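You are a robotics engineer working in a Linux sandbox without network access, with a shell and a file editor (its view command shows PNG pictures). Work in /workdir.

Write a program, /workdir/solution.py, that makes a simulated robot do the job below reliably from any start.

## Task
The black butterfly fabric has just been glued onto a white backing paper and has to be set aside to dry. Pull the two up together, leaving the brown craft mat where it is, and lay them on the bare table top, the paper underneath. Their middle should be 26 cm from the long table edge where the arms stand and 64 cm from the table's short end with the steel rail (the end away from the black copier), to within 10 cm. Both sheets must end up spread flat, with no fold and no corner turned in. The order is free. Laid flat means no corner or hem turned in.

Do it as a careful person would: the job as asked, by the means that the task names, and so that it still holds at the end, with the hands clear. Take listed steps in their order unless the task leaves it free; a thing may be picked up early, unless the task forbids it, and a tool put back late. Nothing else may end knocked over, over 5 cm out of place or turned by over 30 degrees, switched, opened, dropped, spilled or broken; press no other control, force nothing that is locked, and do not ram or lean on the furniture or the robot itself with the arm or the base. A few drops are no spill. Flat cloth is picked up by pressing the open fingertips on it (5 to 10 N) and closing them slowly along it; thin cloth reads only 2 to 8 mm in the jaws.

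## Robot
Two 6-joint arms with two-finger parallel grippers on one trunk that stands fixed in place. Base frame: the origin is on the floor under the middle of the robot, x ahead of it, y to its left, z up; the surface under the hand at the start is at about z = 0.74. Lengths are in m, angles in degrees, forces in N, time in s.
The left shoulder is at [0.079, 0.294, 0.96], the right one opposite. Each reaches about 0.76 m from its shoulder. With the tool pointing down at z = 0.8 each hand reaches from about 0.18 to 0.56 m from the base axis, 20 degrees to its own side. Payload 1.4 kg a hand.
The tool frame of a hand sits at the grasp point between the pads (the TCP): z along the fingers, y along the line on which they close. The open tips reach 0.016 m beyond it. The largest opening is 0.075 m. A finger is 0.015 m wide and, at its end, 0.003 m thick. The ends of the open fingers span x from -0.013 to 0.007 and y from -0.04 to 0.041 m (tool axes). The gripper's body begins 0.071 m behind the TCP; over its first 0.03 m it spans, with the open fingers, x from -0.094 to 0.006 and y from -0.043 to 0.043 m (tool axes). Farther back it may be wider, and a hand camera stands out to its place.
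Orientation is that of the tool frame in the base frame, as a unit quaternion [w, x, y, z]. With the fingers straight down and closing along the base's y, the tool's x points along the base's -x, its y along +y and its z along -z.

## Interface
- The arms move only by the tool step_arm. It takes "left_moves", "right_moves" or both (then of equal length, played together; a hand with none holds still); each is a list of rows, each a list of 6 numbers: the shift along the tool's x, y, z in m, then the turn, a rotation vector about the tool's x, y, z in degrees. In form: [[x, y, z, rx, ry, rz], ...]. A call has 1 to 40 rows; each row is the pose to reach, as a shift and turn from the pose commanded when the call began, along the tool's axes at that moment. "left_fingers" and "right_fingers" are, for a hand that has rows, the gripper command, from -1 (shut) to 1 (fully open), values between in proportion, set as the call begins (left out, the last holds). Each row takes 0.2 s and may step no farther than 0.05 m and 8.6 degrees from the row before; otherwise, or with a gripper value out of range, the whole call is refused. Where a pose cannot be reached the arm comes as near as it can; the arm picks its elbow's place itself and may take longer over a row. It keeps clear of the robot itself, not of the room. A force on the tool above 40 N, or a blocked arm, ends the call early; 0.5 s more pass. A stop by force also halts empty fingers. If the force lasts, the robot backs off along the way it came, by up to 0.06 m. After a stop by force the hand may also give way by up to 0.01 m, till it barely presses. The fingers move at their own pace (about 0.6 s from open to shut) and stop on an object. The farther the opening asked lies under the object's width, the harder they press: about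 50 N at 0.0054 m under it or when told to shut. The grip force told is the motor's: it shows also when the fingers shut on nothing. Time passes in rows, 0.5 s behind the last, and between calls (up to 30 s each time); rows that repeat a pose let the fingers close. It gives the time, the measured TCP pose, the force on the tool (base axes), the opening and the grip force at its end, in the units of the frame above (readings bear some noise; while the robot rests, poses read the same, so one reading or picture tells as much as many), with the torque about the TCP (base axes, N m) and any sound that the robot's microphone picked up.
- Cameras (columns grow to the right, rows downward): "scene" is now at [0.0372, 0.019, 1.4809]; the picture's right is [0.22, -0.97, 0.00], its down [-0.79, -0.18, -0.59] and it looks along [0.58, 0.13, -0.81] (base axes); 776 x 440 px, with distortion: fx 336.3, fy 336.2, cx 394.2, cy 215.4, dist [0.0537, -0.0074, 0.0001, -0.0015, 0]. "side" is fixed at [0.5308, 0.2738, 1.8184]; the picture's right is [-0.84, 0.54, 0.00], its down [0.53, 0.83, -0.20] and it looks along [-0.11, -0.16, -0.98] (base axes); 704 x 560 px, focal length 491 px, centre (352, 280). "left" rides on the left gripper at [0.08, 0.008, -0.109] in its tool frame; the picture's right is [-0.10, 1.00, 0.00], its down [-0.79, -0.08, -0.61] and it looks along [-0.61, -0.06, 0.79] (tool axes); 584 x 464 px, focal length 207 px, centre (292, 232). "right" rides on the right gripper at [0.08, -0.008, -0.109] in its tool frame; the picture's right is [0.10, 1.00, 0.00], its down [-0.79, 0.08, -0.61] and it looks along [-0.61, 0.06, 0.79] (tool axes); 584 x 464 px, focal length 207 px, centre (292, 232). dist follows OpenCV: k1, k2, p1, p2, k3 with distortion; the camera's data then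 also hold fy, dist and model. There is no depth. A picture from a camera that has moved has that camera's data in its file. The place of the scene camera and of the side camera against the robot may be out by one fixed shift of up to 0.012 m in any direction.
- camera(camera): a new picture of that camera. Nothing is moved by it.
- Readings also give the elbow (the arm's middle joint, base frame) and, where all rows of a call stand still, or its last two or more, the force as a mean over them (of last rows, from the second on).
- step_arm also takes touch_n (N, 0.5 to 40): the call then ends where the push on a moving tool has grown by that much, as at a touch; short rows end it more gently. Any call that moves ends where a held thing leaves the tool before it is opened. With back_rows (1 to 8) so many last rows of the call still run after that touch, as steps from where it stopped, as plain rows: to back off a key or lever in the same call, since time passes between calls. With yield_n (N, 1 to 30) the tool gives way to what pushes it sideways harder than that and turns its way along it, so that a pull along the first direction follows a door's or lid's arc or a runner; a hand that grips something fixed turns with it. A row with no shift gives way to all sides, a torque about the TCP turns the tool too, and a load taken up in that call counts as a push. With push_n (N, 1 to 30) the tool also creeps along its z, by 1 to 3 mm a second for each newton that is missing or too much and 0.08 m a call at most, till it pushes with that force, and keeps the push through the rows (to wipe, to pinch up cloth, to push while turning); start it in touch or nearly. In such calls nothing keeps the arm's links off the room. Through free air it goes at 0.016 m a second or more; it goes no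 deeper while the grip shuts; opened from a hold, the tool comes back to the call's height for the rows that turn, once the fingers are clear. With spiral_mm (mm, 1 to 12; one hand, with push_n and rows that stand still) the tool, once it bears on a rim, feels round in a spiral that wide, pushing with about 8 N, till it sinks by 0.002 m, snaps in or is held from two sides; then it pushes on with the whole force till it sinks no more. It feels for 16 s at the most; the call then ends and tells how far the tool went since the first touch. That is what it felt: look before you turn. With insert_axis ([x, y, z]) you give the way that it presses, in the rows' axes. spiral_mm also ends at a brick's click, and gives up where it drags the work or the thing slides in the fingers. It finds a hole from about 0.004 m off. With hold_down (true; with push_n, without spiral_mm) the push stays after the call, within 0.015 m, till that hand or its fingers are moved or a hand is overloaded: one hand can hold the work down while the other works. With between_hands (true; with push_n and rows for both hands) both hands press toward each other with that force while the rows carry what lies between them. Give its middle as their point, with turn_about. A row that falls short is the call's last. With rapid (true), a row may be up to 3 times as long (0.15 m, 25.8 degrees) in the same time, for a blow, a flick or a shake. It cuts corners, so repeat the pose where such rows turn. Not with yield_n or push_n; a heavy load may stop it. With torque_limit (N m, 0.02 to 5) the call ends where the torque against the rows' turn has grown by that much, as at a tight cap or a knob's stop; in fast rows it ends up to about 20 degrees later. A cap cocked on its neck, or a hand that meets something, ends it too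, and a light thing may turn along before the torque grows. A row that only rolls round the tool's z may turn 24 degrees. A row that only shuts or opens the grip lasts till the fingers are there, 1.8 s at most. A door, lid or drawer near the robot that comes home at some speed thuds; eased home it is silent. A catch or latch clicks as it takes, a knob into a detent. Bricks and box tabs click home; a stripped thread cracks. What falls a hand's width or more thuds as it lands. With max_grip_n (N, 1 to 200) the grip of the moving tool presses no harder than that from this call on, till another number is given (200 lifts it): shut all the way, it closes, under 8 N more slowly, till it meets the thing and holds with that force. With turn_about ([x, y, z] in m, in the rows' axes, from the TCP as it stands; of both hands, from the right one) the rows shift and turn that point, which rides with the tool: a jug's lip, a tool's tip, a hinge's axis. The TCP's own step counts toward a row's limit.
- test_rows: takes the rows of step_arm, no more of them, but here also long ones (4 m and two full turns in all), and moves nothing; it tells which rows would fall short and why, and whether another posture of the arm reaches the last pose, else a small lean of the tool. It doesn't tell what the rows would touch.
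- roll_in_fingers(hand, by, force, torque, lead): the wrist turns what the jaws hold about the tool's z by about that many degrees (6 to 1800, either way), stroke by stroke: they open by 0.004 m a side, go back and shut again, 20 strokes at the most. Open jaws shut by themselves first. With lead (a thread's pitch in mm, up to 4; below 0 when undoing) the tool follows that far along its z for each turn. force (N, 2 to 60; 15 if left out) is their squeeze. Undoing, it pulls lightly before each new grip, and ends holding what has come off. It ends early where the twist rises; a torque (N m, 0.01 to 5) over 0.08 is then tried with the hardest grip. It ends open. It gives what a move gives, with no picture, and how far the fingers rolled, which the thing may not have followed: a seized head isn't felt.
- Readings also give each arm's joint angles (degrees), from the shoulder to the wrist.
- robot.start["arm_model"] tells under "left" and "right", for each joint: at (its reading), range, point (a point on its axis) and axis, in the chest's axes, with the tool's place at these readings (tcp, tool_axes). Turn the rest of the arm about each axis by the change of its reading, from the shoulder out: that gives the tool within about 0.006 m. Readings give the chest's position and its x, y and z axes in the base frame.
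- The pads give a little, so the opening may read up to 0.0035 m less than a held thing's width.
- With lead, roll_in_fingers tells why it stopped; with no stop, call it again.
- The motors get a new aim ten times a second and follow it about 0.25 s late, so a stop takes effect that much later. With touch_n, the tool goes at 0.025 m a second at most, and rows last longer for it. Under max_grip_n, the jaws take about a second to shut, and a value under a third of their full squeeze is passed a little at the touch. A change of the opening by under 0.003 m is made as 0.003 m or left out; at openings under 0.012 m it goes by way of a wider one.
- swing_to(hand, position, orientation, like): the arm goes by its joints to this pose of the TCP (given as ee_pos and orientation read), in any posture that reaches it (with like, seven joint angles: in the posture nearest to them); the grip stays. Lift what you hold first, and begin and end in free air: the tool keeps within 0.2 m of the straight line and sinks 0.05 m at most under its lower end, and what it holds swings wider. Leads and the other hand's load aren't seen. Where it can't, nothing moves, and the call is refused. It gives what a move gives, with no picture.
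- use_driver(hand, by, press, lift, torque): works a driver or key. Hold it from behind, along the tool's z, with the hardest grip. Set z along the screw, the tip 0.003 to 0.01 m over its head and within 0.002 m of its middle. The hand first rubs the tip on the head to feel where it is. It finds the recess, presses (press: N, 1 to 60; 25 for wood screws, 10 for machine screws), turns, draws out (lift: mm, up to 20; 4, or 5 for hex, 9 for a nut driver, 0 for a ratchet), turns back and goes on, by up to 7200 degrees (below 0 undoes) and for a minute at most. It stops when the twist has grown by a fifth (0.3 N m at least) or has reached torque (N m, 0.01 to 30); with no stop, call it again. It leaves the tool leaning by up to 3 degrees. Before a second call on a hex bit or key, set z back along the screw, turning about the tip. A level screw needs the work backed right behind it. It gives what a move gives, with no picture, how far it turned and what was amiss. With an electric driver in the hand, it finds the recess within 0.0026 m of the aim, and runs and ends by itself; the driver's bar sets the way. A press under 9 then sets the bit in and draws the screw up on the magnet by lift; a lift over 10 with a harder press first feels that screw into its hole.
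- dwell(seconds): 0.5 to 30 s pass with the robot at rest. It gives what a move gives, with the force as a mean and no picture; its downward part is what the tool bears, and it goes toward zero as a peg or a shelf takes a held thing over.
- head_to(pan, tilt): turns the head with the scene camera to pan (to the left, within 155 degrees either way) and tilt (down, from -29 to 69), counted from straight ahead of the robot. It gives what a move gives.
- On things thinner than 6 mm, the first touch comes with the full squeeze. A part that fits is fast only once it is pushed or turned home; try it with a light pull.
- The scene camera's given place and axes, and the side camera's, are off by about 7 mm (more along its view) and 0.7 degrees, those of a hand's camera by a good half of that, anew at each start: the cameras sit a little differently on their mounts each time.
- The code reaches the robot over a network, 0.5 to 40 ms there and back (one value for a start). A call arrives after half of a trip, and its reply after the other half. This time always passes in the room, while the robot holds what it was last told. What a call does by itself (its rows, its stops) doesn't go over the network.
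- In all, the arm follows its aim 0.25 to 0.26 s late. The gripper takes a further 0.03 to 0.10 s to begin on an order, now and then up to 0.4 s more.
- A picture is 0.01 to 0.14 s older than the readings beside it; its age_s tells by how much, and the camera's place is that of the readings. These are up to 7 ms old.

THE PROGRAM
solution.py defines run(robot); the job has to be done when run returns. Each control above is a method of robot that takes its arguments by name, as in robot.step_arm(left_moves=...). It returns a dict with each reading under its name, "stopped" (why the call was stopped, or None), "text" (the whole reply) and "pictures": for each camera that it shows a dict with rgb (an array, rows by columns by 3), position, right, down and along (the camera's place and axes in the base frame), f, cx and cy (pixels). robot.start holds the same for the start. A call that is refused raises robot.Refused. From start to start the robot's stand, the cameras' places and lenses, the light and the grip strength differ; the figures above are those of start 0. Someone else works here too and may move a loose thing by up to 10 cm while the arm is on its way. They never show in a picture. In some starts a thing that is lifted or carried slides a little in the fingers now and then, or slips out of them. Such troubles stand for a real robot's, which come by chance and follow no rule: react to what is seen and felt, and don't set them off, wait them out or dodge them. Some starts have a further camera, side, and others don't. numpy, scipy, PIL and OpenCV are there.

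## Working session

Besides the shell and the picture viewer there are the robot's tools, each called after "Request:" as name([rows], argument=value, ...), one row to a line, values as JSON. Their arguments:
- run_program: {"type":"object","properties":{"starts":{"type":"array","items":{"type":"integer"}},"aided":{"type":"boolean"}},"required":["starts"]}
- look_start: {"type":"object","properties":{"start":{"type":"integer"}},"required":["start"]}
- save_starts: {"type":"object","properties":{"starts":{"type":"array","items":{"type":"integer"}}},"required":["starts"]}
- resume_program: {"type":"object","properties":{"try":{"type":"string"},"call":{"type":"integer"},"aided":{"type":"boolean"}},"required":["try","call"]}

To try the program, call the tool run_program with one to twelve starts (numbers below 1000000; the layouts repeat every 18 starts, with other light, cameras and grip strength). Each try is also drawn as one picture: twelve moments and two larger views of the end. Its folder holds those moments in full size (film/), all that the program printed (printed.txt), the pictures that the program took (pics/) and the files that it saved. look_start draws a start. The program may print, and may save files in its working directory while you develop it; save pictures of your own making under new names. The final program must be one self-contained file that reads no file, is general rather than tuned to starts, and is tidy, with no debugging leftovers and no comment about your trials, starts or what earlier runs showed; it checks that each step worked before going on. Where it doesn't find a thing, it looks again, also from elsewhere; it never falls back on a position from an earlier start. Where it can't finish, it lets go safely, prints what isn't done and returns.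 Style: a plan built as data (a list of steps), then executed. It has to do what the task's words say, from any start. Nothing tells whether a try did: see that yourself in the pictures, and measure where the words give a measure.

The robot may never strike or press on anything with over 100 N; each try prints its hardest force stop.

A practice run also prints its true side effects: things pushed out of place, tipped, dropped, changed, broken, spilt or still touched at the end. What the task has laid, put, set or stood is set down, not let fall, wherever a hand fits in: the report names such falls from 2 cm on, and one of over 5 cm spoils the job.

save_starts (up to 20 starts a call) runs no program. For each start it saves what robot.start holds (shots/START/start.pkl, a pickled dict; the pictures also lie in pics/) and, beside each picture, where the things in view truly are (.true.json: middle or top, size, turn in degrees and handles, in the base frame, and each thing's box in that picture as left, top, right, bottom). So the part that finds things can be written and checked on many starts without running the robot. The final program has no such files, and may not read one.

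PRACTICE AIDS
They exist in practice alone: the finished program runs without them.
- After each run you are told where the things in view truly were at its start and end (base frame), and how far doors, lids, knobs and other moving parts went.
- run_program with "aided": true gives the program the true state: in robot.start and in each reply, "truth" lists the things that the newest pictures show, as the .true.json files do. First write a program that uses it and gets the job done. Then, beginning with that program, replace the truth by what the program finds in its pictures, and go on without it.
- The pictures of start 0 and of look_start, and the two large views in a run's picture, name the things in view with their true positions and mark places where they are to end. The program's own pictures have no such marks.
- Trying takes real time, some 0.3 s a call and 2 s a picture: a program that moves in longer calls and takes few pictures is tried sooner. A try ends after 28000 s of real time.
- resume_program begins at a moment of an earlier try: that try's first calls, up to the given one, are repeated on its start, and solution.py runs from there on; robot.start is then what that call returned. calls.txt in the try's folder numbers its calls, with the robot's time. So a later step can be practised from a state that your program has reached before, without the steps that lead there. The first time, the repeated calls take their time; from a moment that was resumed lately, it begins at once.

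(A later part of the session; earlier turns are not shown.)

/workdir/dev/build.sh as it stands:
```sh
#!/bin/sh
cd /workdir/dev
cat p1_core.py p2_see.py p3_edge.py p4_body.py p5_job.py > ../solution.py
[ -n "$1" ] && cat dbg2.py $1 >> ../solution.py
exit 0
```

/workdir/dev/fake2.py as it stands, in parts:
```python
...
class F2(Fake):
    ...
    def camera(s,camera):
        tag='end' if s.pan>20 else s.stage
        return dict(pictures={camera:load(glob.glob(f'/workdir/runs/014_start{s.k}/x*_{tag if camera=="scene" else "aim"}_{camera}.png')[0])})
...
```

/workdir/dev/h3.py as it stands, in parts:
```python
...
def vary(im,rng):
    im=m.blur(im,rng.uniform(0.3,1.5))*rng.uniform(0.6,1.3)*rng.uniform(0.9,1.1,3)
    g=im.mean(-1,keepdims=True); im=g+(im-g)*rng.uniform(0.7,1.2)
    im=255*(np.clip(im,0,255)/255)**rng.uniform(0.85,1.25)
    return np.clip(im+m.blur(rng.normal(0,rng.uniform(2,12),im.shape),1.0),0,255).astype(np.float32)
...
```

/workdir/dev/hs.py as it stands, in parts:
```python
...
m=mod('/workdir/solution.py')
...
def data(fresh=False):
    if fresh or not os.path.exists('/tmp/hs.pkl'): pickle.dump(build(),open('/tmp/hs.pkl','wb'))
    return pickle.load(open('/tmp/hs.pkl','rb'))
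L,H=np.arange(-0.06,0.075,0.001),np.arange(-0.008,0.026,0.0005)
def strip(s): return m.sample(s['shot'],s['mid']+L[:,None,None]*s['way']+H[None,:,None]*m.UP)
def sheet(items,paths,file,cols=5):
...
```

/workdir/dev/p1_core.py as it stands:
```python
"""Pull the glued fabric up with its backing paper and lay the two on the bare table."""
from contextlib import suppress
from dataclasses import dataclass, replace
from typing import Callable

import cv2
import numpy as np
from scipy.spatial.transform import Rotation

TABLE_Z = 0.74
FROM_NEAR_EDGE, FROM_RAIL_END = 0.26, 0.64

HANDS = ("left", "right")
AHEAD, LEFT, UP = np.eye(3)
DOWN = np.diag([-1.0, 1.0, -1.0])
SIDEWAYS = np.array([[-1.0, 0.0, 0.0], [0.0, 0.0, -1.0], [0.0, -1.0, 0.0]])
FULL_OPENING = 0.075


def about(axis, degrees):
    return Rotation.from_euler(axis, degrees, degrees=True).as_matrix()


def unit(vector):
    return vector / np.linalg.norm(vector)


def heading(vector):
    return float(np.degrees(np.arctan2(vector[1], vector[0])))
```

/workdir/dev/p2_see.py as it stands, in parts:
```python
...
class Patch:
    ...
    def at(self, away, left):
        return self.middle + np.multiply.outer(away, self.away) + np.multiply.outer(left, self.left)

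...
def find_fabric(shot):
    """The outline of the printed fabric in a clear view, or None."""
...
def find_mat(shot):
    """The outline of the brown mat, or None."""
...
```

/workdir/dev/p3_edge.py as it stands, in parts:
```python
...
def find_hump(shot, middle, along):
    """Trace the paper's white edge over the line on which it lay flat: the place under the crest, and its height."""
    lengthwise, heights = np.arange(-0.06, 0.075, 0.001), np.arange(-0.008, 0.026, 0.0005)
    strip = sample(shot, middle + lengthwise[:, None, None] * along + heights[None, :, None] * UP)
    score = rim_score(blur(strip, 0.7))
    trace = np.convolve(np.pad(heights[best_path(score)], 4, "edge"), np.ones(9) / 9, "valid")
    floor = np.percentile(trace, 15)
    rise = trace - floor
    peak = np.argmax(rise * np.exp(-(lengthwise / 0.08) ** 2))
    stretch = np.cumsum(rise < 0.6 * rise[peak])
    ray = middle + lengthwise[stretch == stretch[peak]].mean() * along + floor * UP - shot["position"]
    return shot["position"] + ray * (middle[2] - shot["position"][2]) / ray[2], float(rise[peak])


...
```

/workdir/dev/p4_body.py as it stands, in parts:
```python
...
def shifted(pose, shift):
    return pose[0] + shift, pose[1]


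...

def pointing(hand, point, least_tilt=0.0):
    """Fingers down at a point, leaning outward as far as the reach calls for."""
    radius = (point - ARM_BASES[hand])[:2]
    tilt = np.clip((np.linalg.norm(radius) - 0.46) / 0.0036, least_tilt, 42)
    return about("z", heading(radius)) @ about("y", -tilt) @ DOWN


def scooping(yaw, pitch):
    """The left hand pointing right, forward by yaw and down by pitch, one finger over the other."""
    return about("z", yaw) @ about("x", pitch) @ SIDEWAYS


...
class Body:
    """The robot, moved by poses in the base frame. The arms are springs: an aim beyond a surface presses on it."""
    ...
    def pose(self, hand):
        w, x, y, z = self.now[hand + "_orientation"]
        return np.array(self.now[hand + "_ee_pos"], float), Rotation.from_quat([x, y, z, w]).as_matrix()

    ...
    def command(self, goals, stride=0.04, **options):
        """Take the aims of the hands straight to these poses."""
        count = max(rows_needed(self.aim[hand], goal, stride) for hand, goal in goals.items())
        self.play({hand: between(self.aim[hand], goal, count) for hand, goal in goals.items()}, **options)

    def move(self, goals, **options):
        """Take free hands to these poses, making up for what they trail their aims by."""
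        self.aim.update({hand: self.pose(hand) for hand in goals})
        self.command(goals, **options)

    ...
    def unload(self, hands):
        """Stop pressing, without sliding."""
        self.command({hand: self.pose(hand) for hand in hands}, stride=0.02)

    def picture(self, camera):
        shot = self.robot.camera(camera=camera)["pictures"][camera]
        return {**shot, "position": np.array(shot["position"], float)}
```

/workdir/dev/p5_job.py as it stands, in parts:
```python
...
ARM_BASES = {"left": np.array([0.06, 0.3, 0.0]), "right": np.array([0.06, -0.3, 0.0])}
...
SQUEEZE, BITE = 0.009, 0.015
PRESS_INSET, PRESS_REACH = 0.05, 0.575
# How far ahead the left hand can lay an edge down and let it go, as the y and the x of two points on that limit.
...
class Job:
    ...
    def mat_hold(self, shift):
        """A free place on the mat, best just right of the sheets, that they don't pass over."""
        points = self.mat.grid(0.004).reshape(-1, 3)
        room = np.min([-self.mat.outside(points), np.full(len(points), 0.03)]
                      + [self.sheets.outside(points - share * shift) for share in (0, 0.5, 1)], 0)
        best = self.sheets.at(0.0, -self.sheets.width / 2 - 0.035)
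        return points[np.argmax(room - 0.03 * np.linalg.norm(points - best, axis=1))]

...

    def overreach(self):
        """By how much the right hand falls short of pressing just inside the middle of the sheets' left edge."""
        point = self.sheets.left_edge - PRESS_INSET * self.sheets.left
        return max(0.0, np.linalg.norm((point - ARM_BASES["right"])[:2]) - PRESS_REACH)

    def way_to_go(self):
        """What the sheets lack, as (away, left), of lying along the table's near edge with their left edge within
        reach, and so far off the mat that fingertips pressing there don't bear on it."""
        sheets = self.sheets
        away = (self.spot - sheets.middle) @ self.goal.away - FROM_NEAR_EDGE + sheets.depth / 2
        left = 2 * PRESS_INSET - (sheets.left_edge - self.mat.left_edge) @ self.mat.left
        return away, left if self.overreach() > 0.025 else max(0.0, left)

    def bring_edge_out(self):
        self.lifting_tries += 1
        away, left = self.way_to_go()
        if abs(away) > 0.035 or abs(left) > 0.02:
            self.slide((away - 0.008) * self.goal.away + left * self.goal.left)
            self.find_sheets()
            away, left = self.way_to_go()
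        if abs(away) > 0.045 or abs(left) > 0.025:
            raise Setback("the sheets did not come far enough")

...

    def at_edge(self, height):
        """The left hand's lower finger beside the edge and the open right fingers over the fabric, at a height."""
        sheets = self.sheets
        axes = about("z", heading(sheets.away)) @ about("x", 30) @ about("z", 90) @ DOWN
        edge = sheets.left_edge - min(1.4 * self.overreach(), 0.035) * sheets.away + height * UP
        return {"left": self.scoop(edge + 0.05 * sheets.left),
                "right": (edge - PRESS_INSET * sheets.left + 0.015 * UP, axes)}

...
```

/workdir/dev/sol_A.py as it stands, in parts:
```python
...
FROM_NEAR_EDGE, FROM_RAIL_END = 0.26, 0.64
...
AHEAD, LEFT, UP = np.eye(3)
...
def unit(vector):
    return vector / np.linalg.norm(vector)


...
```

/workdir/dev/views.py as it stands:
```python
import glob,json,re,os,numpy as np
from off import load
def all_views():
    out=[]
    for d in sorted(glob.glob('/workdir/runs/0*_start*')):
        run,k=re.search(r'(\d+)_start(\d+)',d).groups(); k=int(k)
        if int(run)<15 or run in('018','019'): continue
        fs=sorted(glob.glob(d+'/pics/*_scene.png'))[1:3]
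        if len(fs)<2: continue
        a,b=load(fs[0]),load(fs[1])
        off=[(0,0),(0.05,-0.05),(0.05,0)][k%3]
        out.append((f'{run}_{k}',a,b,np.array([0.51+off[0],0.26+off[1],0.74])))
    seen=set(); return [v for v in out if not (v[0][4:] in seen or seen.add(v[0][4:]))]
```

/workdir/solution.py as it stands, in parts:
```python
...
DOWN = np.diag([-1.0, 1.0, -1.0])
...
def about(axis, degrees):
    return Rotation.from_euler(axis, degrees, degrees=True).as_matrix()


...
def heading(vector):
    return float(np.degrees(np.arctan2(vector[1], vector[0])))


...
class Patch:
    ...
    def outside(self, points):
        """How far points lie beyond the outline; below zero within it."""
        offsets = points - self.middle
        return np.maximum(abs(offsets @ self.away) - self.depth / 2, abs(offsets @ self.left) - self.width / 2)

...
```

View /workdir/dev/v.png

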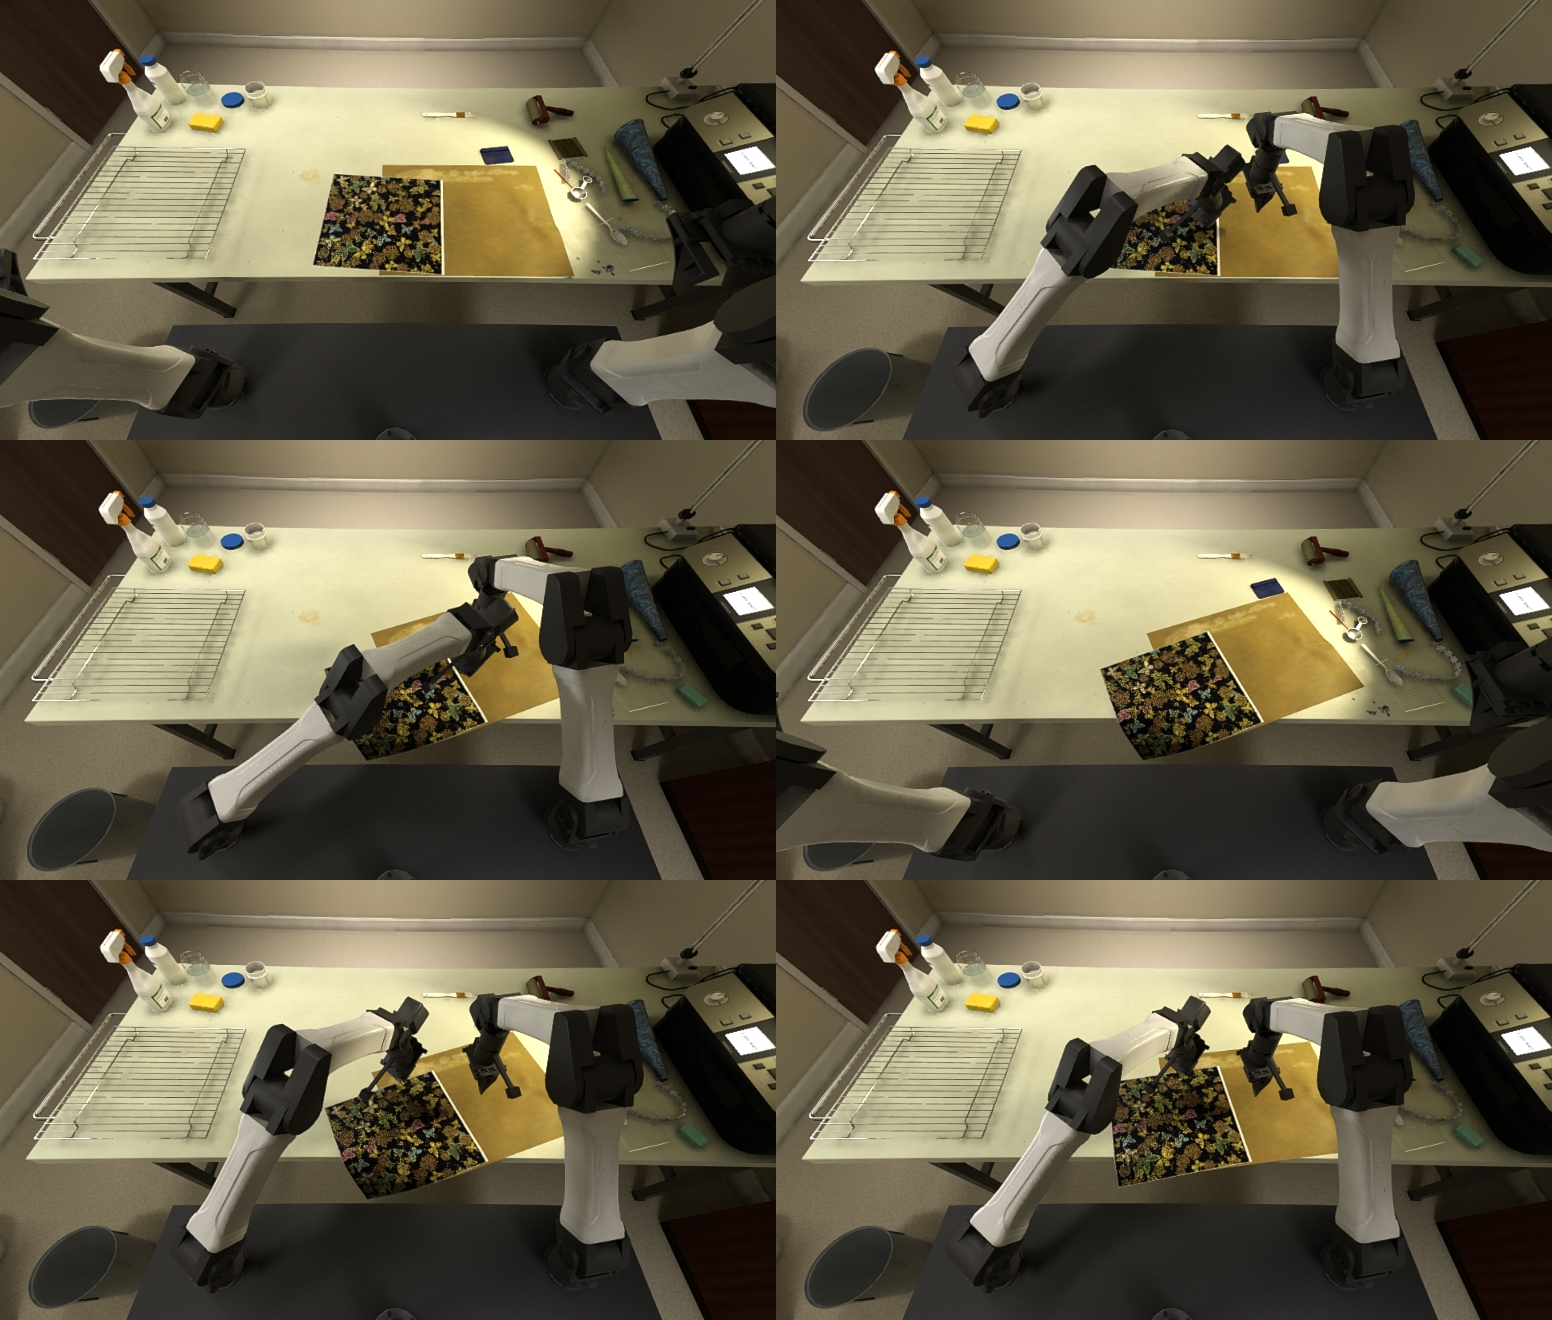

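```bash
cd /workdir/dev; ./build.sh; cat > h5.py <<'E'
from hs import *
import sys
D=[s for s in data(True) if s['name'][:3] in sys.argv[1:]]; P=[]; bp=m.best_path
def rec(s,*a): r=bp(s,*a); P.append(r); return r
m.best_path=rec
for s in D: s['h']=m.find_hump(s['shot'],s['mid'],s['way'])[1]
sheet(D,[[p] for p in P],'/workdir/dev/v.png')
E
python h5.py 023
```

```text
(no output)
```

View /workdir/dev/v.png

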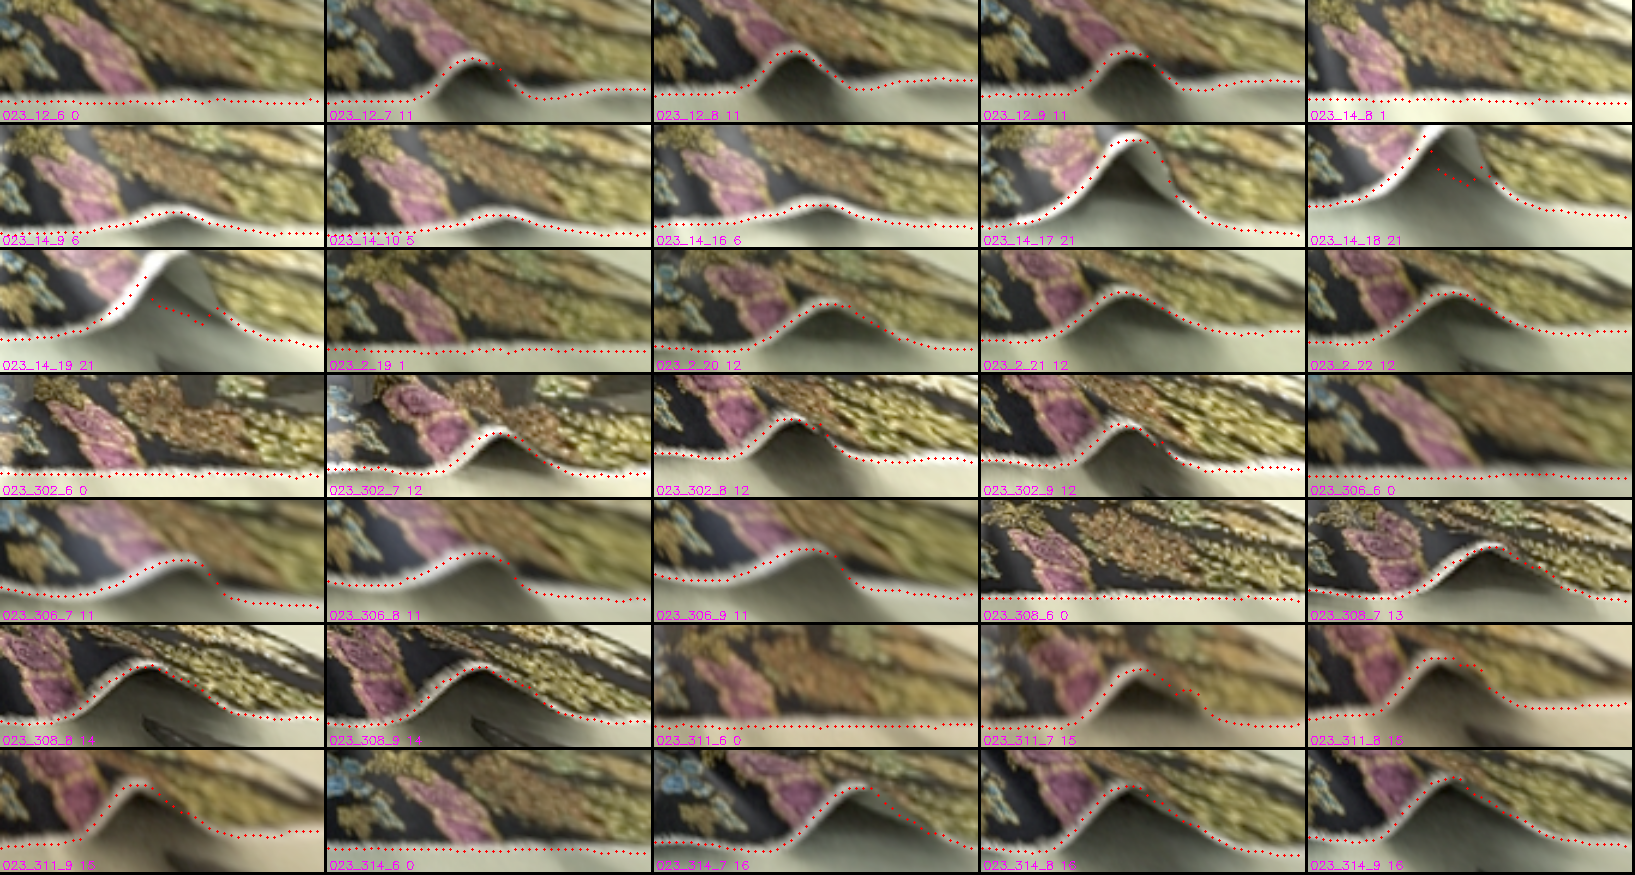

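```bash
cd /workdir/dev; python - <<'E'
def sub(f,a,b):
    s=open(f).read(); assert s.count(a)==1,(f,a,s.count(a)); open(f,'w').write(s.replace(a,b))
sub('p3_edge.py','np.arange(-0.008, 0.026, 0.0005)','np.arange(-0.008, 0.038, 0.0005)')
sub('hs.py','np.arange(-0.008,0.026,0.0005)','np.arange(-0.008,0.038,0.0005)')
s=open('p5_job.py').read()
a=s.index('    def overreach(self):'); b=s.index('    def bring_edge_out(self):')
s=s[:a]+'''    def way_to_go(self):
        """What the sheets lack, as (away, left), of lying along the table's near edge with their left edge so far
        off the mat that fingertips pressing there don't bear on it."""
        sheets = self.sheets
        return ((self.spot - sheets.middle) @ self.goal.away - FROM_NEAR_EDGE + sheets.depth / 2,
                max(0.0, 2 * PRESS_INSET - (sheets.left_edge - self.mat.left_edge) @ self.mat.left))

'''+s[b:]
open('p5_job.py','w').write(s)
sub('p5_job.py','abs(left) > 0.02:','left > 0.02:')
sub('p5_job.py','abs(left) > 0.025:','left > 0.025:')
sub('p5_job.py','''    def at_edge(self, height):
''','''    def grip_place(self):
        """The middle of the sheets' left edge, or as much nearer to the robot as the right hand's reach calls for."""
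        sheets = self.sheets
        for nearer in np.arange(0.0, 0.072, 0.005):
            place = sheets.left_edge - nearer * sheets.away
            if np.linalg.norm((place - PRESS_INSET * sheets.left - ARM_BASES["right"])[:2]) < PRESS_REACH:
                break
        return place

    def at_edge(self, height):
''')
sub('p5_job.py','''        edge = sheets.left_edge - min(1.4 * self.overreach(), 0.035) * sheets.away + height * UP
''','''        edge = self.grip_place() + height * UP
''')
sub('p5_job.py','''        """A free place on the mat, best just right of the sheets, that they don't pass over."""''','''        """A free place on the mat that the sheets don't pass over, best in line behind them, so that it can't swing."""''')
sub('p5_job.py','''        best = self.sheets.at(0.0, -self.sheets.width / 2 - 0.035)
''','''        best = self.sheets.middle - (self.sheets.width / 2 + 0.035) * unit(shift)
''')
sub('p5_job.py','PRESS_INSET, PRESS_REACH = 0.05, 0.575','PRESS_INSET, PRESS_REACH = 0.05, 0.577')
E
./build.sh; awk 'length>120{print FILENAME": "FNR}' p*.py; cat > h6.py <<'E'
from hs import *
from h3 import vary
D=data(); rng=np.random.default_rng(1); smp=m.sample
R=np.array([np.r_[m.find_hump(s['shot'],s['mid'],s['way'])[0][:2],m.find_hump(s['shot'],s['mid'],s['way'])[1]] for s in D])*1000; top=np.array([s['top']*1000 for s in D])
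print(len(D),'off',[(s['name'],round(r[2]),round(t)) for s,r,t in zip(D,R,top) if abs(r[2]-t)>4.5])
m.sample=lambda a,b:vary(smp(a,b),rng)
V=np.array([[np.r_[(r:=m.find_hump(s['shot'],s['mid'],s['way']))[0][:2],r[1]] for _ in range(3)] for s in D])*1000
h=top>9; f=top<4
print('varied: miss',(V[h][...,2]<7).sum(),'false',(V[f][...,2]>7).sum(),'dx>3',(abs(V[h][...,0]-R[h][:,None,0])>3).sum(),'of',h.sum()*3)
# pin choice in the usual cases
from views import all_views
m.sample=smp
for n,a,b,t in all_views()[::4]:
    j=m.Job.__new__(m.Job); j.sheets=m.find_fabric(a); j.mat=m.find_mat(a); o=n
    for sh in ([-0.008,0.19,0],[-0.03,0.19,0],[0.02,0.19,0],[0.1,0.26,0],[-0.05,0.0,0]):
        o+=f' {(j.mat_hold(np.array(sh))-j.sheets.middle)[:2].round(3)}'
    print(o)
E
python h6.py
```

```text
172 off [('016_15_7', 13, 21), ('016_15_8', 14, 19), ('022_302_15', 18, 23), ('022_302_21', 15, 19), ('022_303_7', 10, 14), ('022_303_8', 9, 14)]
varied: miss 2 false 0 dx>3 8 of 360
015_0 [ 0.007 -0.202] [ 0.031 -0.202] [-0.021 -0.202] [-0.073 -0.199] [ 0.184 -0.019]
015_4 [ 0.007 -0.203] [ 0.031 -0.198] [-0.021 -0.2  ] [-0.073 -0.201] [ 0.186 -0.002]
016_10 [ 0.009 -0.202] [ 0.033 -0.202] [-0.023 -0.203] [-0.075 -0.2  ] [ 0.188 -0.002]
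017_101 [ 0.008 -0.206] [ 0.032 -0.205] [-0.02  -0.206] [-0.076 -0.203] [ 0.188 -0.018]
017_105 [ 0.01  -0.205] [ 0.034 -0.205] [-0.022 -0.205] [-0.074 -0.201] [ 0.184 -0.015]
020_6 [ 0.008 -0.204] [ 0.032 -0.203] [-0.02  -0.204] [-0.072 -0.201] [ 0.186 -0.022]
021_202 [ 0.009 -0.206] [ 0.033 -0.206] [-0.023 -0.206] [-0.075 -0.202] [ 0.189 -0.014]
022_301 [ 0.01  -0.203] [ 0.03  -0.202] [-0.022 -0.203] [-0.074 -0.2  ] [ 0.184 -0.032]
022_305 [ 0.007 -0.21 ] [ 0.031 -0.206] [-0.021 -0.211] [-0.077 -0.208] [0.196 0.   ]
023_308 [ 0.008 -0.205] [ 0.032 -0.201] [-0.02  -0.205] [-0.072 -0.202] [ 0.187 -0.024]
```

```bash
cd /workdir/dev; python - <<'E'
def sub(f,a,b):
    s=open(f).read(); assert s.count(a)==1,(f,a,s.count(a)); open(f,'w').write(s.replace(a,b))
sub('p5_job.py','''        room = np.min([-self.mat.outside(points), np.full(len(points), 0.03)]
                      + [self.sheets.outside(points - share * shift) for share in (0, 0.5, 1)], 0)
''','''        room = np.min([-self.mat.outside(points), PRESS_REACH - radius("right", points)]
                      + [self.sheets.outside(points - share * shift) for share in (0, 0.5, 1)], 0).clip(max=0.03)
''')
sub('p5_job.py','''            if np.linalg.norm((place - PRESS_INSET * sheets.left - ARM_BASES["right"])[:2]) < PRESS_REACH:
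''','''            if radius("right", place - PRESS_INSET * sheets.left) < PRESS_REACH:
''')
sub('p4_body.py','''def pointing(hand, point, least_tilt=0.0):
    """Fingers down at a point, leaning outward as far as the reach calls for."""
    radius = (point - ARM_BASES[hand])[:2]
    tilt = np.clip((np.linalg.norm(radius) - 0.46) / 0.0036, least_tilt, 42)
    return about("z", heading(radius)) @ about("y", -tilt) @ DOWN
''','''def radius(hand, points):
    """How far out an arm has to reach for points."""
    return np.linalg.norm((points - ARM_BASES[hand])[..., :2], axis=-1)


def pointing(hand, point, least_tilt=0.0):
    """Fingers down at a point, leaning outward as far as the reach calls for."""
    tilt = np.clip((radius(hand, point) - 0.46) / 0.0036, least_tilt, 42)
    return about("z", heading(point - ARM_BASES[hand])) @ about("y", -tilt) @ DOWN
''')
E
./build.sh; awk 'length>120{print FILENAME": "FNR}' p*.py; sed -i '/^D=data/,/^print(.varied/d; s/^m.sample=smp$//' h6.py; python h6.py; cd ..; python dev/fake2.py 0 2 2>&1 | uniq -c | tail; sed -n '/^WORK_AREA/,/^class Job/p;/def mat_hold/,/def rest_finger/p' solution.py
```

```text
015_0 [ 0.007 -0.202] [ 0.031 -0.202] [-0.021 -0.202] [-0.073 -0.199] [ 0.184 -0.019]
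015_4 [ 0.007 -0.203] [ 0.031 -0.198] [-0.021 -0.2  ] [-0.073 -0.201] [ 0.107 -0.196]
016_10 [ 0.009 -0.202] [ 0.033 -0.202] [-0.023 -0.203] [-0.075 -0.2  ] [ 0.101 -0.2  ]
017_101 [ 0.008 -0.206] [ 0.032 -0.205] [-0.02  -0.206] [-0.076 -0.203] [ 0.112 -0.203]
017_105 [ 0.01  -0.205] [ 0.034 -0.205] [-0.022 -0.205] [-0.074 -0.201] [ 0.184 -0.015]
020_6 [ 0.008 -0.204] [ 0.032 -0.203] [-0.02  -0.204] [-0.072 -0.201] [ 0.186 -0.022]
021_202 [ 0.009 -0.206] [ 0.033 -0.206] [-0.023 -0.206] [-0.075 -0.202] [ 0.097 -0.206]
022_301 [ 0.01  -0.203] [ 0.03  -0.202] [-0.022 -0.203] [-0.074 -0.2  ] [ 0.118 -0.205]
022_305 [ 0.007 -0.21 ] [ 0.031 -0.206] [-0.021 -0.211] [-0.077 -0.208] [ 0.095 -0.209]
023_308 [ 0.008 -0.205] [ 0.032 -0.201] [-0.02  -0.205] [-0.072 -0.202] [ 0.112 -0.204]
      5 Could not draw the sheets' left edge out onto the bare table: the sheets did not come far enough.
      1 Not done: the sheets were only slid, not pulled up.
      1 0 time 93.8
      1 Could not draw the sheets' left edge out onto the bare table: the sheets did not come far enough.
      1 Done, 4 cm from the spot.
      1 2 time 64.7
WORK_AREA = Patch(np.array([0.55, 0.05, TABLE_Z]), AHEAD, 0.8, 1.4)
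WORK_VIEWS = [(0, 58), (-15, 54), (15, 54), (0, 66)]
END_VIEWS = [(30, 50), (45, 42), (15, 46)]
ARM_BASES = {"left": np.array([0.06, 0.3, 0.0]), "right": np.array([0.06, -0.3, 0.0])}
PARKED = {"left": (np.array([0.13, 0.55, 1.0]), about("z", 30) @ DOWN), "right": (np.array([0.2, -0.5, 1.0]), DOWN)}

SKEW, SCOOP_PITCH, SCOOP_OPENING = 20.0, 30.0, 0.04
SQUEEZE, BITE = 0.009, 0.015
PRESS_INSET, PRESS_REACH = 0.05, 0.577
# How far ahead the left hand can lay an edge down and let it go, as the y and the x of two points on that limit.
RELEASE_LIMIT = ([0.41, 0.47], [0.54, 0.495])
# The gripped edge on its way up or down: its height, the sheets' slope there, and the part of its way across.
# The top is under the sheets' width, so that the free edge always trails and cannot tuck under.
DRAPE = [(0.05, 41, 0.0), (0.12, 53, 0.15), (0.2, 60, 0.4), (0.25, 60, 0.7), (0.27, 60, 1.0)]
LIFTING_TRIES, PASSES = 5, 8


class Job:
    def mat_hold(self, shift):
        """A free place on the mat that the sheets don't pass over, best in line behind them, so that it can't swing."""
        points = self.mat.grid(0.004).reshape(-1, 3)
        room = np.min([-self.mat.outside(points), PRESS_REACH - radius("right", points)]
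                      + [self.sheets.outside(points - share * shift) for share in (0, 0.5, 1)], 0).clip(max=0.03)
        best = self.sheets.middle - (self.sheets.width / 2 + 0.035) * unit(shift)
        return points[np.argmax(room - 0.03 * np.linalg.norm(points - best, axis=1))]

    def slide(self, shift):
        """Draw the sheets along under the shut left fingertips; where these bear on the mat, the right ones hold it."""
        body, sheets, way = self.body, self.sheets, unit(shift)
        lead = min((sheets.depth / 2 - 0.04) / max(abs(way @ sheets.away), 1e-3),
                   (sheets.width / 2 - 0.037) / max(abs(way @ sheets.left), 1e-3))
        points = {"left": sheets.middle + lead * way}
        if self.mat.outside(points["left"]) < 0.02:
            points["right"] = self.mat_hold(shift)
        poses = {hand: (point, pointing(hand, point, 18 if hand == "left" else 0)) for hand, point in points.items()}
        body.move({hand: shifted(pose, 0.07 * UP) for hand, pose in poses.items()}, stride=0.048,
                  **{hand + "_fingers": -1 for hand in poses})
        self.confirm_sheets()
        body.move({hand: shifted(pose, 0.027 * UP) for hand, pose in poses.items()})
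        pressing = {"left": 0.006 * unit((ARM_BASES["left"] - points["left"]) * [1, 1, 0]) - 0.028 * UP,
                    "right": -0.045 * UP}
        body.command({hand: shifted(body.aim[hand], pressing[hand]) for hand in poses}, stride=0.012, hold=1)
        body.command({"left": shifted(body.aim["left"], shift + 0.012 * way)}, stride=0.015, hold=1)
        body.unload(poses)
        body.command({hand: shifted(body.aim[hand], 0.06 * UP) for hand in poses})

    def way_to_go(self):
        """What the sheets lack, as (away, left), of lying along the table's near edge with their left edge so far
        off the mat that fingertips pressing there don't bear on it."""
        sheets = self.sheets
        return ((self.spot - sheets.middle) @ self.goal.away - FROM_NEAR_EDGE + sheets.depth / 2,
                max(0.0, 2 * PRESS_INSET - (sheets.left_edge - self.mat.left_edge) @ self.mat.left))

    def bring_edge_out(self):
        self.lifting_tries += 1
        away, left = self.way_to_go()
        if abs(away) > 0.035 or left > 0.02:
            self.slide((away - 0.008) * self.goal.away + left * self.goal.left)
            self.find_sheets()
            away, left = self.way_to_go()
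        if abs(away) > 0.045 or left > 0.025:
            raise Setback("the sheets did not come far enough")

    # -- taking hold

    def scoop(self, point):
        axes = scooping(heading(self.sheets.away) + SKEW, SCOOP_PITCH)
        return point - axes @ toe(SCOOP_OPENING), axes

    def grip_place(self):
        """The middle of the sheets' left edge, or as much nearer to the robot as the right hand's reach calls for."""
        sheets = self.sheets
        for nearer in np.arange(0.0, 0.072, 0.005):
            place = sheets.left_edge - nearer * sheets.away
            if radius("right", place - PRESS_INSET * sheets.left) < PRESS_REACH:
                break
        return place

    def at_edge(self, height):
        """The left hand's lower finger beside the edge and the open right fingers over the fabric, at a height."""
        sheets = self.sheets
        axes = about("z", heading(sheets.away)) @ about("x", 30) @ about("z", 90) @ DOWN
        edge = self.grip_place() + height * UP
        return {"left": self.scoop(edge + 0.05 * sheets.left),
                "right": (edge - PRESS_INSET * sheets.left + 0.015 * UP, axes)}

    def go_to_edge(self):
        body = self.body
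        body.move({"left": shifted(self.at_edge(0.085)["left"], [-0.02, 0.04, 0.0]),
                   "right": (self.sheets.middle + [-0.02, -0.15, 0.13], about("z", 45) @ DOWN)},
                  left_fingers=opening(SCOOP_OPENING), right_fingers=1, stride=0.048)
        body.move(self.at_edge(0.045), stride=0.048)
        self.confirm_sheets()
        self.lens_error = find_lens_error(body.picture("left"), body.pose("left"), body.width("left"))
        body.move(self.at_edge(0.016), hold=1)
        body.confirm_arrival(HANDS, 0.018)

    def rest_finger_on_table(self):
```

```bash
cd /workdir; dev/build.sh; python -m pyflakes solution.py 2>&1 | head; grep -nE "open\(|print\(|#" solution.py; sed -n '/^def rim_score/,/^def find_lens_error/p;/def even_out_fingertips/,/def hand_view/p;/def release_point/,$p' solution.py; for d in runs/02[23]_start*; do echo -n "$(basename $d):$(grep ' T x' $d/log.txt | tail -1 | sed 's/.*top //;s/ open//') "; done
```

```text
python3.13: No module named pyflakes
32:# ---------------------------------------------------------------- seeing the table
241:# ---------------------------------------------------------------- seeing the edge from the left hand
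323:# ---------------------------------------------------------------- moving the hands
448:# ---------------------------------------------------------------- the job
459:# How far ahead the left hand can lay an edge down and let it go, as the y and the x of two points on that limit.
461:# The gripped edge on its way up or down: its height, the sheets' slope there, and the part of its way across.
462:# The top is under the sheets' width, so that the free edge always trails and cannot tuck under.
475:    # -- looking
527:    # -- sliding
574:    # -- taking hold
620:        # The arm gives outward under load; aiming inward as well keeps the fingertips in their place.
704:    # -- moving the sheets
739:    # -- finishing
775:        print(f"Not done: {'; '.join(faults)}." if faults else f"Done, {100 * distance:.0f} cm from the spot.")
834:            print(f"Could not {step.what}: {why}.")
836:    print("Not done: the sheets are not known to lie at their place.")
def rim_score(rgb):
    """How well each pixel fits the paper's white rim, in a strip with the table at its left and the print at its
    right: whiter than what follows, best also than what comes before, and with no colour or outline before it."""
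    tint = np.log(rgb + 30.0)
    tint -= tint.mean(-1, keepdims=True)
    table = np.median(tint[:, :8], (0, 1))
    share = np.clip(tint @ table / (table @ table + 1e-6), -0.3, 1.1)
    colour = np.linalg.norm(tint - share[..., None] * table, axis=-1)
    white = paleness(rgb) - 3 * colour
    after, before = np.roll(white, -6, 1), np.roll(white, 6, 1)
    score = np.clip(white - after, 0, 0.8) + 2 * np.clip(white - np.maximum(after, before), 0, 0.4)
    outlines = np.pad(np.clip(white[:, :-3] - white[:, 3:] - 0.45, 0, 0.4), ((0, 0), (5, 0)))[:, :-2]
    score -= (np.clip(colour - 0.08, 0, 0.15) + 0.2 * outlines).cumsum(1)
    score[:, :6] = score[:, -6:] = -9
    return score


def find_hump(shot, middle, along):
    """Trace the paper's white edge over the line on which it lay flat: the place under the crest, and its height."""
    lengthwise, heights = np.arange(-0.06, 0.075, 0.001), np.arange(-0.008, 0.038, 0.0005)
    strip = sample(shot, middle + lengthwise[:, None, None] * along + heights[None, :, None] * UP)
    score = rim_score(blur(strip, 0.7))
    trace = np.convolve(np.pad(heights[best_path(score)], 4, "edge"), np.ones(9) / 9, "valid")
    floor = np.percentile(trace, 15)
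    rise = trace - floor
    peak = np.argmax(rise * np.exp(-(lengthwise / 0.08) ** 2))
    stretch = np.cumsum(rise < 0.6 * rise[peak])
    ray = middle + lengthwise[stretch == stretch[peak]].mean() * along + floor * UP - shot["position"]
    return shot["position"] + ray * (middle[2] - shot["position"][2]) / ray[2], float(rise[peak])


def find_lens_error(shot, pose, width):
    def even_out_fingertips(self):
        """Roll the right hand until both of its fingertips bear alike."""
        body, gain, last = self.body, 5.0, 0.0
        for _ in range(11):
            axis = unit(np.cross(UP, body.pose("right")[1][:, 1]))
            torque = float(np.dot(body.now["right_ft_torque"], axis))
            if abs(torque) < 0.07:
                return
            if torque * last < 0:
                gain = 0.6 * min(gain, 5.0)
            elif 0 < abs(last) < 1.4 * abs(torque):
                gain *= 1.6
            last = torque
            roll = Rotation.from_rotvec(axis * np.clip(gain * torque, -2.0, 2.0), degrees=True).as_matrix()
            body.command({"right": (body.aim["right"][0], roll @ body.aim["right"][1])}, hold=2)

    def hand_view(self):
    def release_point(self):
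        x, y, _ = self.goal.at(self.grip_offset, self.goal.width / 2 - 0.018)
        return np.array([min(x, np.interp(y, *RELEASE_LIMIT)) - self.reach_spared, y])

    def drape(self, low, yaw):
        """The left hand's poses from over a point where the sheets lie up to the top of its way."""
        high = self.release_point() - 0.26 * self.goal.left[:2]
        return [(np.r_[low + part * (high - low), self.level + height], holding(yaw, slope))
                for height, slope, part in DRAPE]

    def pull_up(self):
        self.body.follow("left", self.drape(self.body.pose("left")[0][:2], heading(self.sheets.away)), stride=0.03)
        self.lifted = True
        self.check_hold("the sheets have slipped")

    def lay_down(self):
        height = self.body.pose("left")[0][2]
        path = self.drape(self.release_point(), heading(self.goal.away))
        self.body.follow("left", [pose for pose in path[:0:-1] if pose[0][2] < height - 0.005] + path[:1],
                         stride=0.03, hold=1)
        self.check_hold("the sheets have slipped")

    def let_go(self):
        """Open a little, lower the edge on the lower finger, and draw that out with the hand steep."""
        body, gap = self.body, 0.018
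        self.gripping = False
        body.set_fingers("left", gap)
        under = np.r_[body.toe()[:2], self.level]
        for shift, pitch, stride in (([-0.004, 0.010, 0.008], 46, 0.012), ([-0.025, 0.036, 0.018], 60, 0.012),
                                     ([-0.06, 0.045, 0.10], 60, 0.04)):
            axes = scooping(35, pitch)
            body.move({"left": (under + shift - axes @ toe(gap), axes)}, stride=stride)

    # -- finishing

    def correction(self):
        """The shift that the sheets still need to be at their place and off the mat, or None."""
        self.park()
        self.find_sheets()
        self.mat = find_mat(self.shot)
        if self.mat is None:
            raise Setback("the mat is not to be seen")
        sheets, error = self.sheets, self.goal.middle - self.sheets.middle
        if abs(error @ self.goal.left) > 0.035 or np.linalg.norm(self.spot - sheets.middle) > 0.07:
            return error
        overlap = self.overlap_with_mat()
        return (overlap + 0.015) * self.goal.left if overlap > 0 else None

    def overlap_with_mat(self):
        sheets, paper_margin = self.sheets, 0.008
        right_edge = sheets.at(np.linspace(-0.5, 0.5, 33) * sheets.depth, -sheets.width / 2 - paper_margin)
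        return -self.mat.outside(right_edge).min()

    def put_right(self):
        for slides_left in (3, 2, 1, 0):
            shift = self.correction()
            if shift is None or not slides_left:
                return
            self.slide(shift)

    def report(self):
        distance = np.linalg.norm(self.spot - self.sheets.middle)
        faults = [text for failed, text in (
            (not self.lifted, "the sheets were only slid, not pulled up"),
            (distance > 0.09, "the sheets are not at their place"),
            (self.overlap_with_mat() > 0.005, "the sheets still reach onto the mat"),
            (self.pattern.corner_match(self.shot, self.sheets) < 0.6, "a corner does not seem to lie flat"),
            (np.linalg.norm(self.mat.middle - self.first_mat.middle) > 0.04, "the mat is not where it was"),
        ) if failed]
        print(f"Not done: {'; '.join(faults)}." if faults else f"Done, {100 * distance:.0f} cm from the spot.")

    def draw_back(self):
        body = self.body
        body.unload(HANDS)
        body.move({"left": shifted(body.pose("left"), [-0.01, 0.025, 0.012]),
                   "right": shifted(body.pose("right"), 0.03 * UP)}, stride=0.015)

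    def rise(self):
        poses = {hand: self.body.pose(hand) for hand in HANDS}
        self.body.move({hand: shifted(pose, max(0.0, 0.88 - pose[0][2]) * UP) for hand, pose in poses.items()})

    def back_off(self):
        """Take both hands out of the way. Sheets held by their very rim read as nothing, so shut fingers are always
        lowered and opened first."""
        if not self.gripping:
            moves = [self.draw_back]
        elif self.body.pose("left")[0][2] > self.level + 0.06:
            moves, self.reach_spared = [self.lay_down, self.let_go], 0.025
        else:
            moves = [self.let_go]
        for move in moves + [self.rise, self.park]:
            with suppress(Setback):
                move()


@dataclass
class Step:
    what: str
    action: Callable
    part_of_lifting: bool = False


PLAN = [
    Step("look over the table", Job.survey),
    Step("draw the sheets' left edge out onto the bare table", Job.bring_edge_out, True),
    Step("bring both hands to that edge", Job.go_to_edge, True),
    Step("rest the left hand's lower finger beside it", Job.rest_finger_on_table, True),
    Step("press the right fingertips on the fabric", Job.press_on_fabric, True),
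    Step("arch the edge", Job.raise_hump, True),
    Step("slip the finger under both sheets", Job.slip_finger_under, True),
    Step("grip them", Job.grip_edge, True),
    Step("pull them up", Job.pull_up, True),
    Step("lay them down", Job.lay_down, True),
    Step("let go", Job.let_go, True),
    Step("put their place right", Job.put_right),
    Step("check the result", Job.report),
]


def run(robot):
    job = Job(robot)
    for _ in range(PASSES):
        try:
            for step in PLAN:
                if job.lifting or not step.part_of_lifting:
                    step.action(job)
            return
        except Setback as why:
            print(f"Could not {step.what}: {why}.")
            job.back_off()
    print("Not done: the sheets are not known to lie at their place.")
022_start201:0.746 1.0 022_start204:0.743 1.0 022_start300:0.745 1.0 022_start301:0.743 1.0 022_start302:0.745 1.0 022_start303:0.752 1.0 022_start304:0.741 1.0 022_start305:0.753 1.0 023_start12:0.749 1.0 023_start14:0.748 1.0 023_start2:0.741 1.0 023_start302:0.747 1.0 023_start306:0.749 1.0 023_start308:0.741 1.0 023_start311:0.746 1.0 023_start314:0.753 1.0 
```

```bash
cd /workdir; ls runs/023_start314/film; tail -3 runs/023_start314/calls.txt | cut -c1-200; grep -E " T x|^let_go|^grip_edge|toe_to" runs/023_start314/log.txt | tail -16 | cut -c1-210; python - <<'E'
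import cv2,numpy as np,glob
ims=[]
for d in ('023_start314','022_start305','022_start303'):
    f=sorted(glob.glob(f'/workdir/runs/{d}/film/*'))
    print([x.split('/')[-1] for x in f[-3:]],cv2.imread(f[-1]).shape)
E
```

```text
00_0s.png
01_6s.png
02_11s.png
03_18s.png
04_25s.png
05_25s.png
06_36s.png
07_42s.png
08_54s.png
09_58s.png
10_64s.png
11_67s.png
51 64.2 s step_arm
52 66.7 s step_arm
53 66.7 s camera
  > toe_to offset [ 4.2 -8.8] z -0.6
  > toe_to offset [ 0.5 -5.6] z -0.6
  > toe_to offset [-3.8  3.8] z -0.2
  > toe_to offset [-4.4 19.9] z -0.4
  T x10_after-slip_finger_under_left [0.47, -0.019, 0.742] [[0.637,0.143,0.74],[0.331,0.167,0.74],[0.3,-0.18,0.74],[0.613,-0.204,0.74]] top 0.759 open 1.0
grip_edge t=46.5 R p=[0.4737,0.1121,0.7717] aim-p=[-0.002,-0.002,-0.005] z=[0.06,0.62,-0.78] F=[-9.3,-7.0,3.1] M=[-0.04,0.01,-0.01] w=0.0649 
grip_edge t=47.4 R p=[0.4688,0.0927,0.8052] aim-p=[0.002,-0.002,0.012] z=[0.05,0.6,-0.8] F=[9.9,8.3,-2.2] M=[-0.06,0.06,-0.04] w=0.0649 
grip_edge t=49.5 R p=[0.3349,-0.2175,0.9433] aim-p=[-0.003,-0.002,-0.003] z=[-0.0,0.01,-1.0] F=[5.5,2.1,1.3] M=[0.0,-0.02,-0.01] w=0.0649 
grip_edge t=51.5 L p=[0.4846,0.1337,0.7678] aim-p=[0.005,0.006,0.001] z=[0.21,-0.84,-0.5] F=[0.6,0.9,1.6] M=[-0.07,0.05,-0.08] w=0.0016 toe=[0.4816,0.1206,0.7566] 
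  T x11_after-pull_up_scene [0.532, 0.111, 0.858] [[0.682,0.187,1.005],[0.376,0.162,1.017],[0.367,0.04,0.74],[0.679,-0.002,0.74]] top 1.021 open 0.43
  T x12_after-lay_down_scene [0.547, 0.264, 0.748] [[0.697,0.431,0.796],[0.384,0.427,0.779],[0.396,0.086,0.74],[0.71,0.097,0.74]] top 0.797 open 0.98
let_go t=60.2 L p=[0.5421,0.4139,0.7912] aim-p=[-0.004,-0.001,-0.001] z=[0.34,-0.7,-0.63] F=[-0.2,0.2,-0.3] M=[0.0,-0.03,0.0] w=0.0177 toe=[0.542,0.4092,0.7709] 
let_go t=61.8 L p=[0.5393,0.4187,0.7609] aim-p=[0.002,0.006,0.007] z=[0.39,-0.6,-0.7] F=[-2.9,-2.0,0.9] M=[-0.03,-0.12,-0.05] w=0.0177 toe=[0.5357,0.4123,0.7414] 
let_go t=63.1 L p=[0.522,0.4479,0.7748] aim-p=[0.001,-0.001,0.003] z=[0.28,-0.4,-0.87] F=[10.1,6.8,-2.6] M=[-0.1,-0.01,-0.03] w=0.0177 toe=[0.5156,0.4464,0.7551] 
let_go t=64.2 L p=[0.4898,0.456,0.8602] aim-p=[-0.002,-0.0,0.0] z=[0.29,-0.39,-0.87] F=[3.3,1.6,-1.7] M=[0.06,-0.02,0.07] w=0.0177 toe=[0.4835,0.4547,0.8404] 
  T x13_put_right_scene [0.546, 0.263, 0.741] [[0.695,0.444,0.741],[0.383,0.43,0.741],[0.397,0.083,0.74],[0.711,0.096,0.74]] top 0.753 open 1.0
['09_58s.png', '10_64s.png', '11_67s.png'] (400, 640, 3)
['09_56s.png', '10_61s.png', '11_63s.png'] (400, 640, 3)
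['09_64s.png', '10_69s.png', '11_73s.png'] (400, 640, 3)
```

View /workdir/runs/023_start314/film.png

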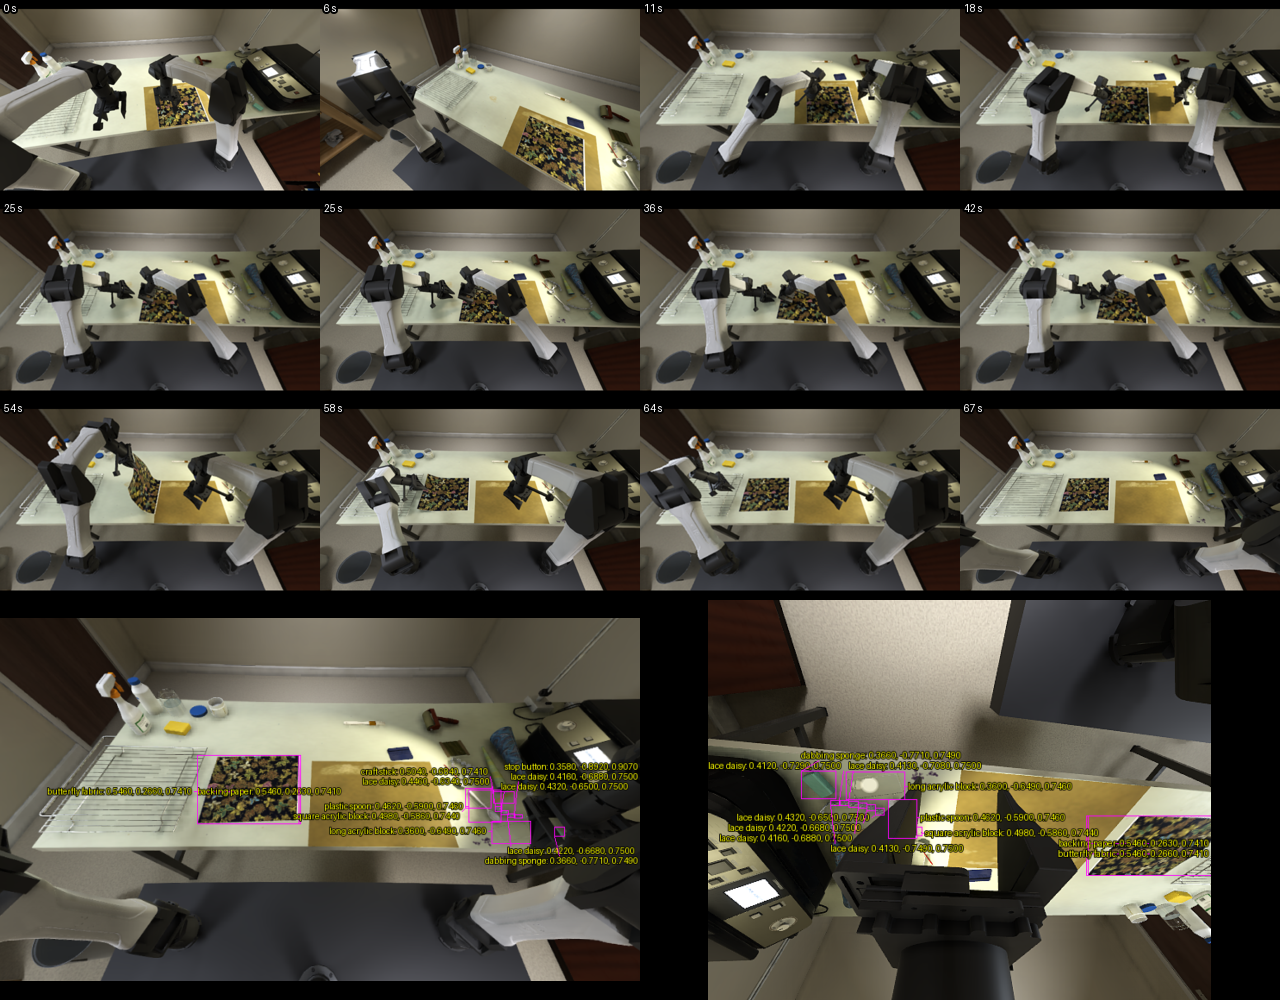

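```bash
cd /workdir; cat > dev/v19.py <<'E'
def setup(k,robot): pass
def run(robot):
    b=Body(robot); JOB[0]=Job(robot)
    def top(tag):
        rep=robot.camera(camera='scene')
        for th in rep['truth']:
            if th['name']=='backing paper': print(tag,th['centre'],th['own_corners'],th['top_z'])
    top('before')
    b.move({'left':(np.array([0.50,0.52,0.83]),scooping(20,25))},left_fingers=-1); b.picture('left','before')
    for pt in ([0.54,0.422],[0.54,0.40],[0.52,0.422],[0.56,0.422]):
        p=np.r_[pt,0.74]; pose=(p,pointing('left',p,18))
        b.move({'left':shifted(pose,0.05*UP)}); b.move({'left':shifted(pose,0.032*UP)})
        b.command({'left':shifted(b.aim['left'],0.006*unit((ARM_BASES['left']-p)*[1,1,0])-0.033*UP)},stride=0.012,hold=3)
        print(b.pose('left')[0],b.now['left_ft_force']); top('pressing')
        b.unload(['left']); b.command({'left':shifted(b.aim['left'],0.06*UP)}); top('after')
    b.move({'left':(np.array([0.50,0.52,0.83]),scooping(20,25))}); b.picture('left','after')
E
dev/build.sh v19.py
```

```text
(no output)
```

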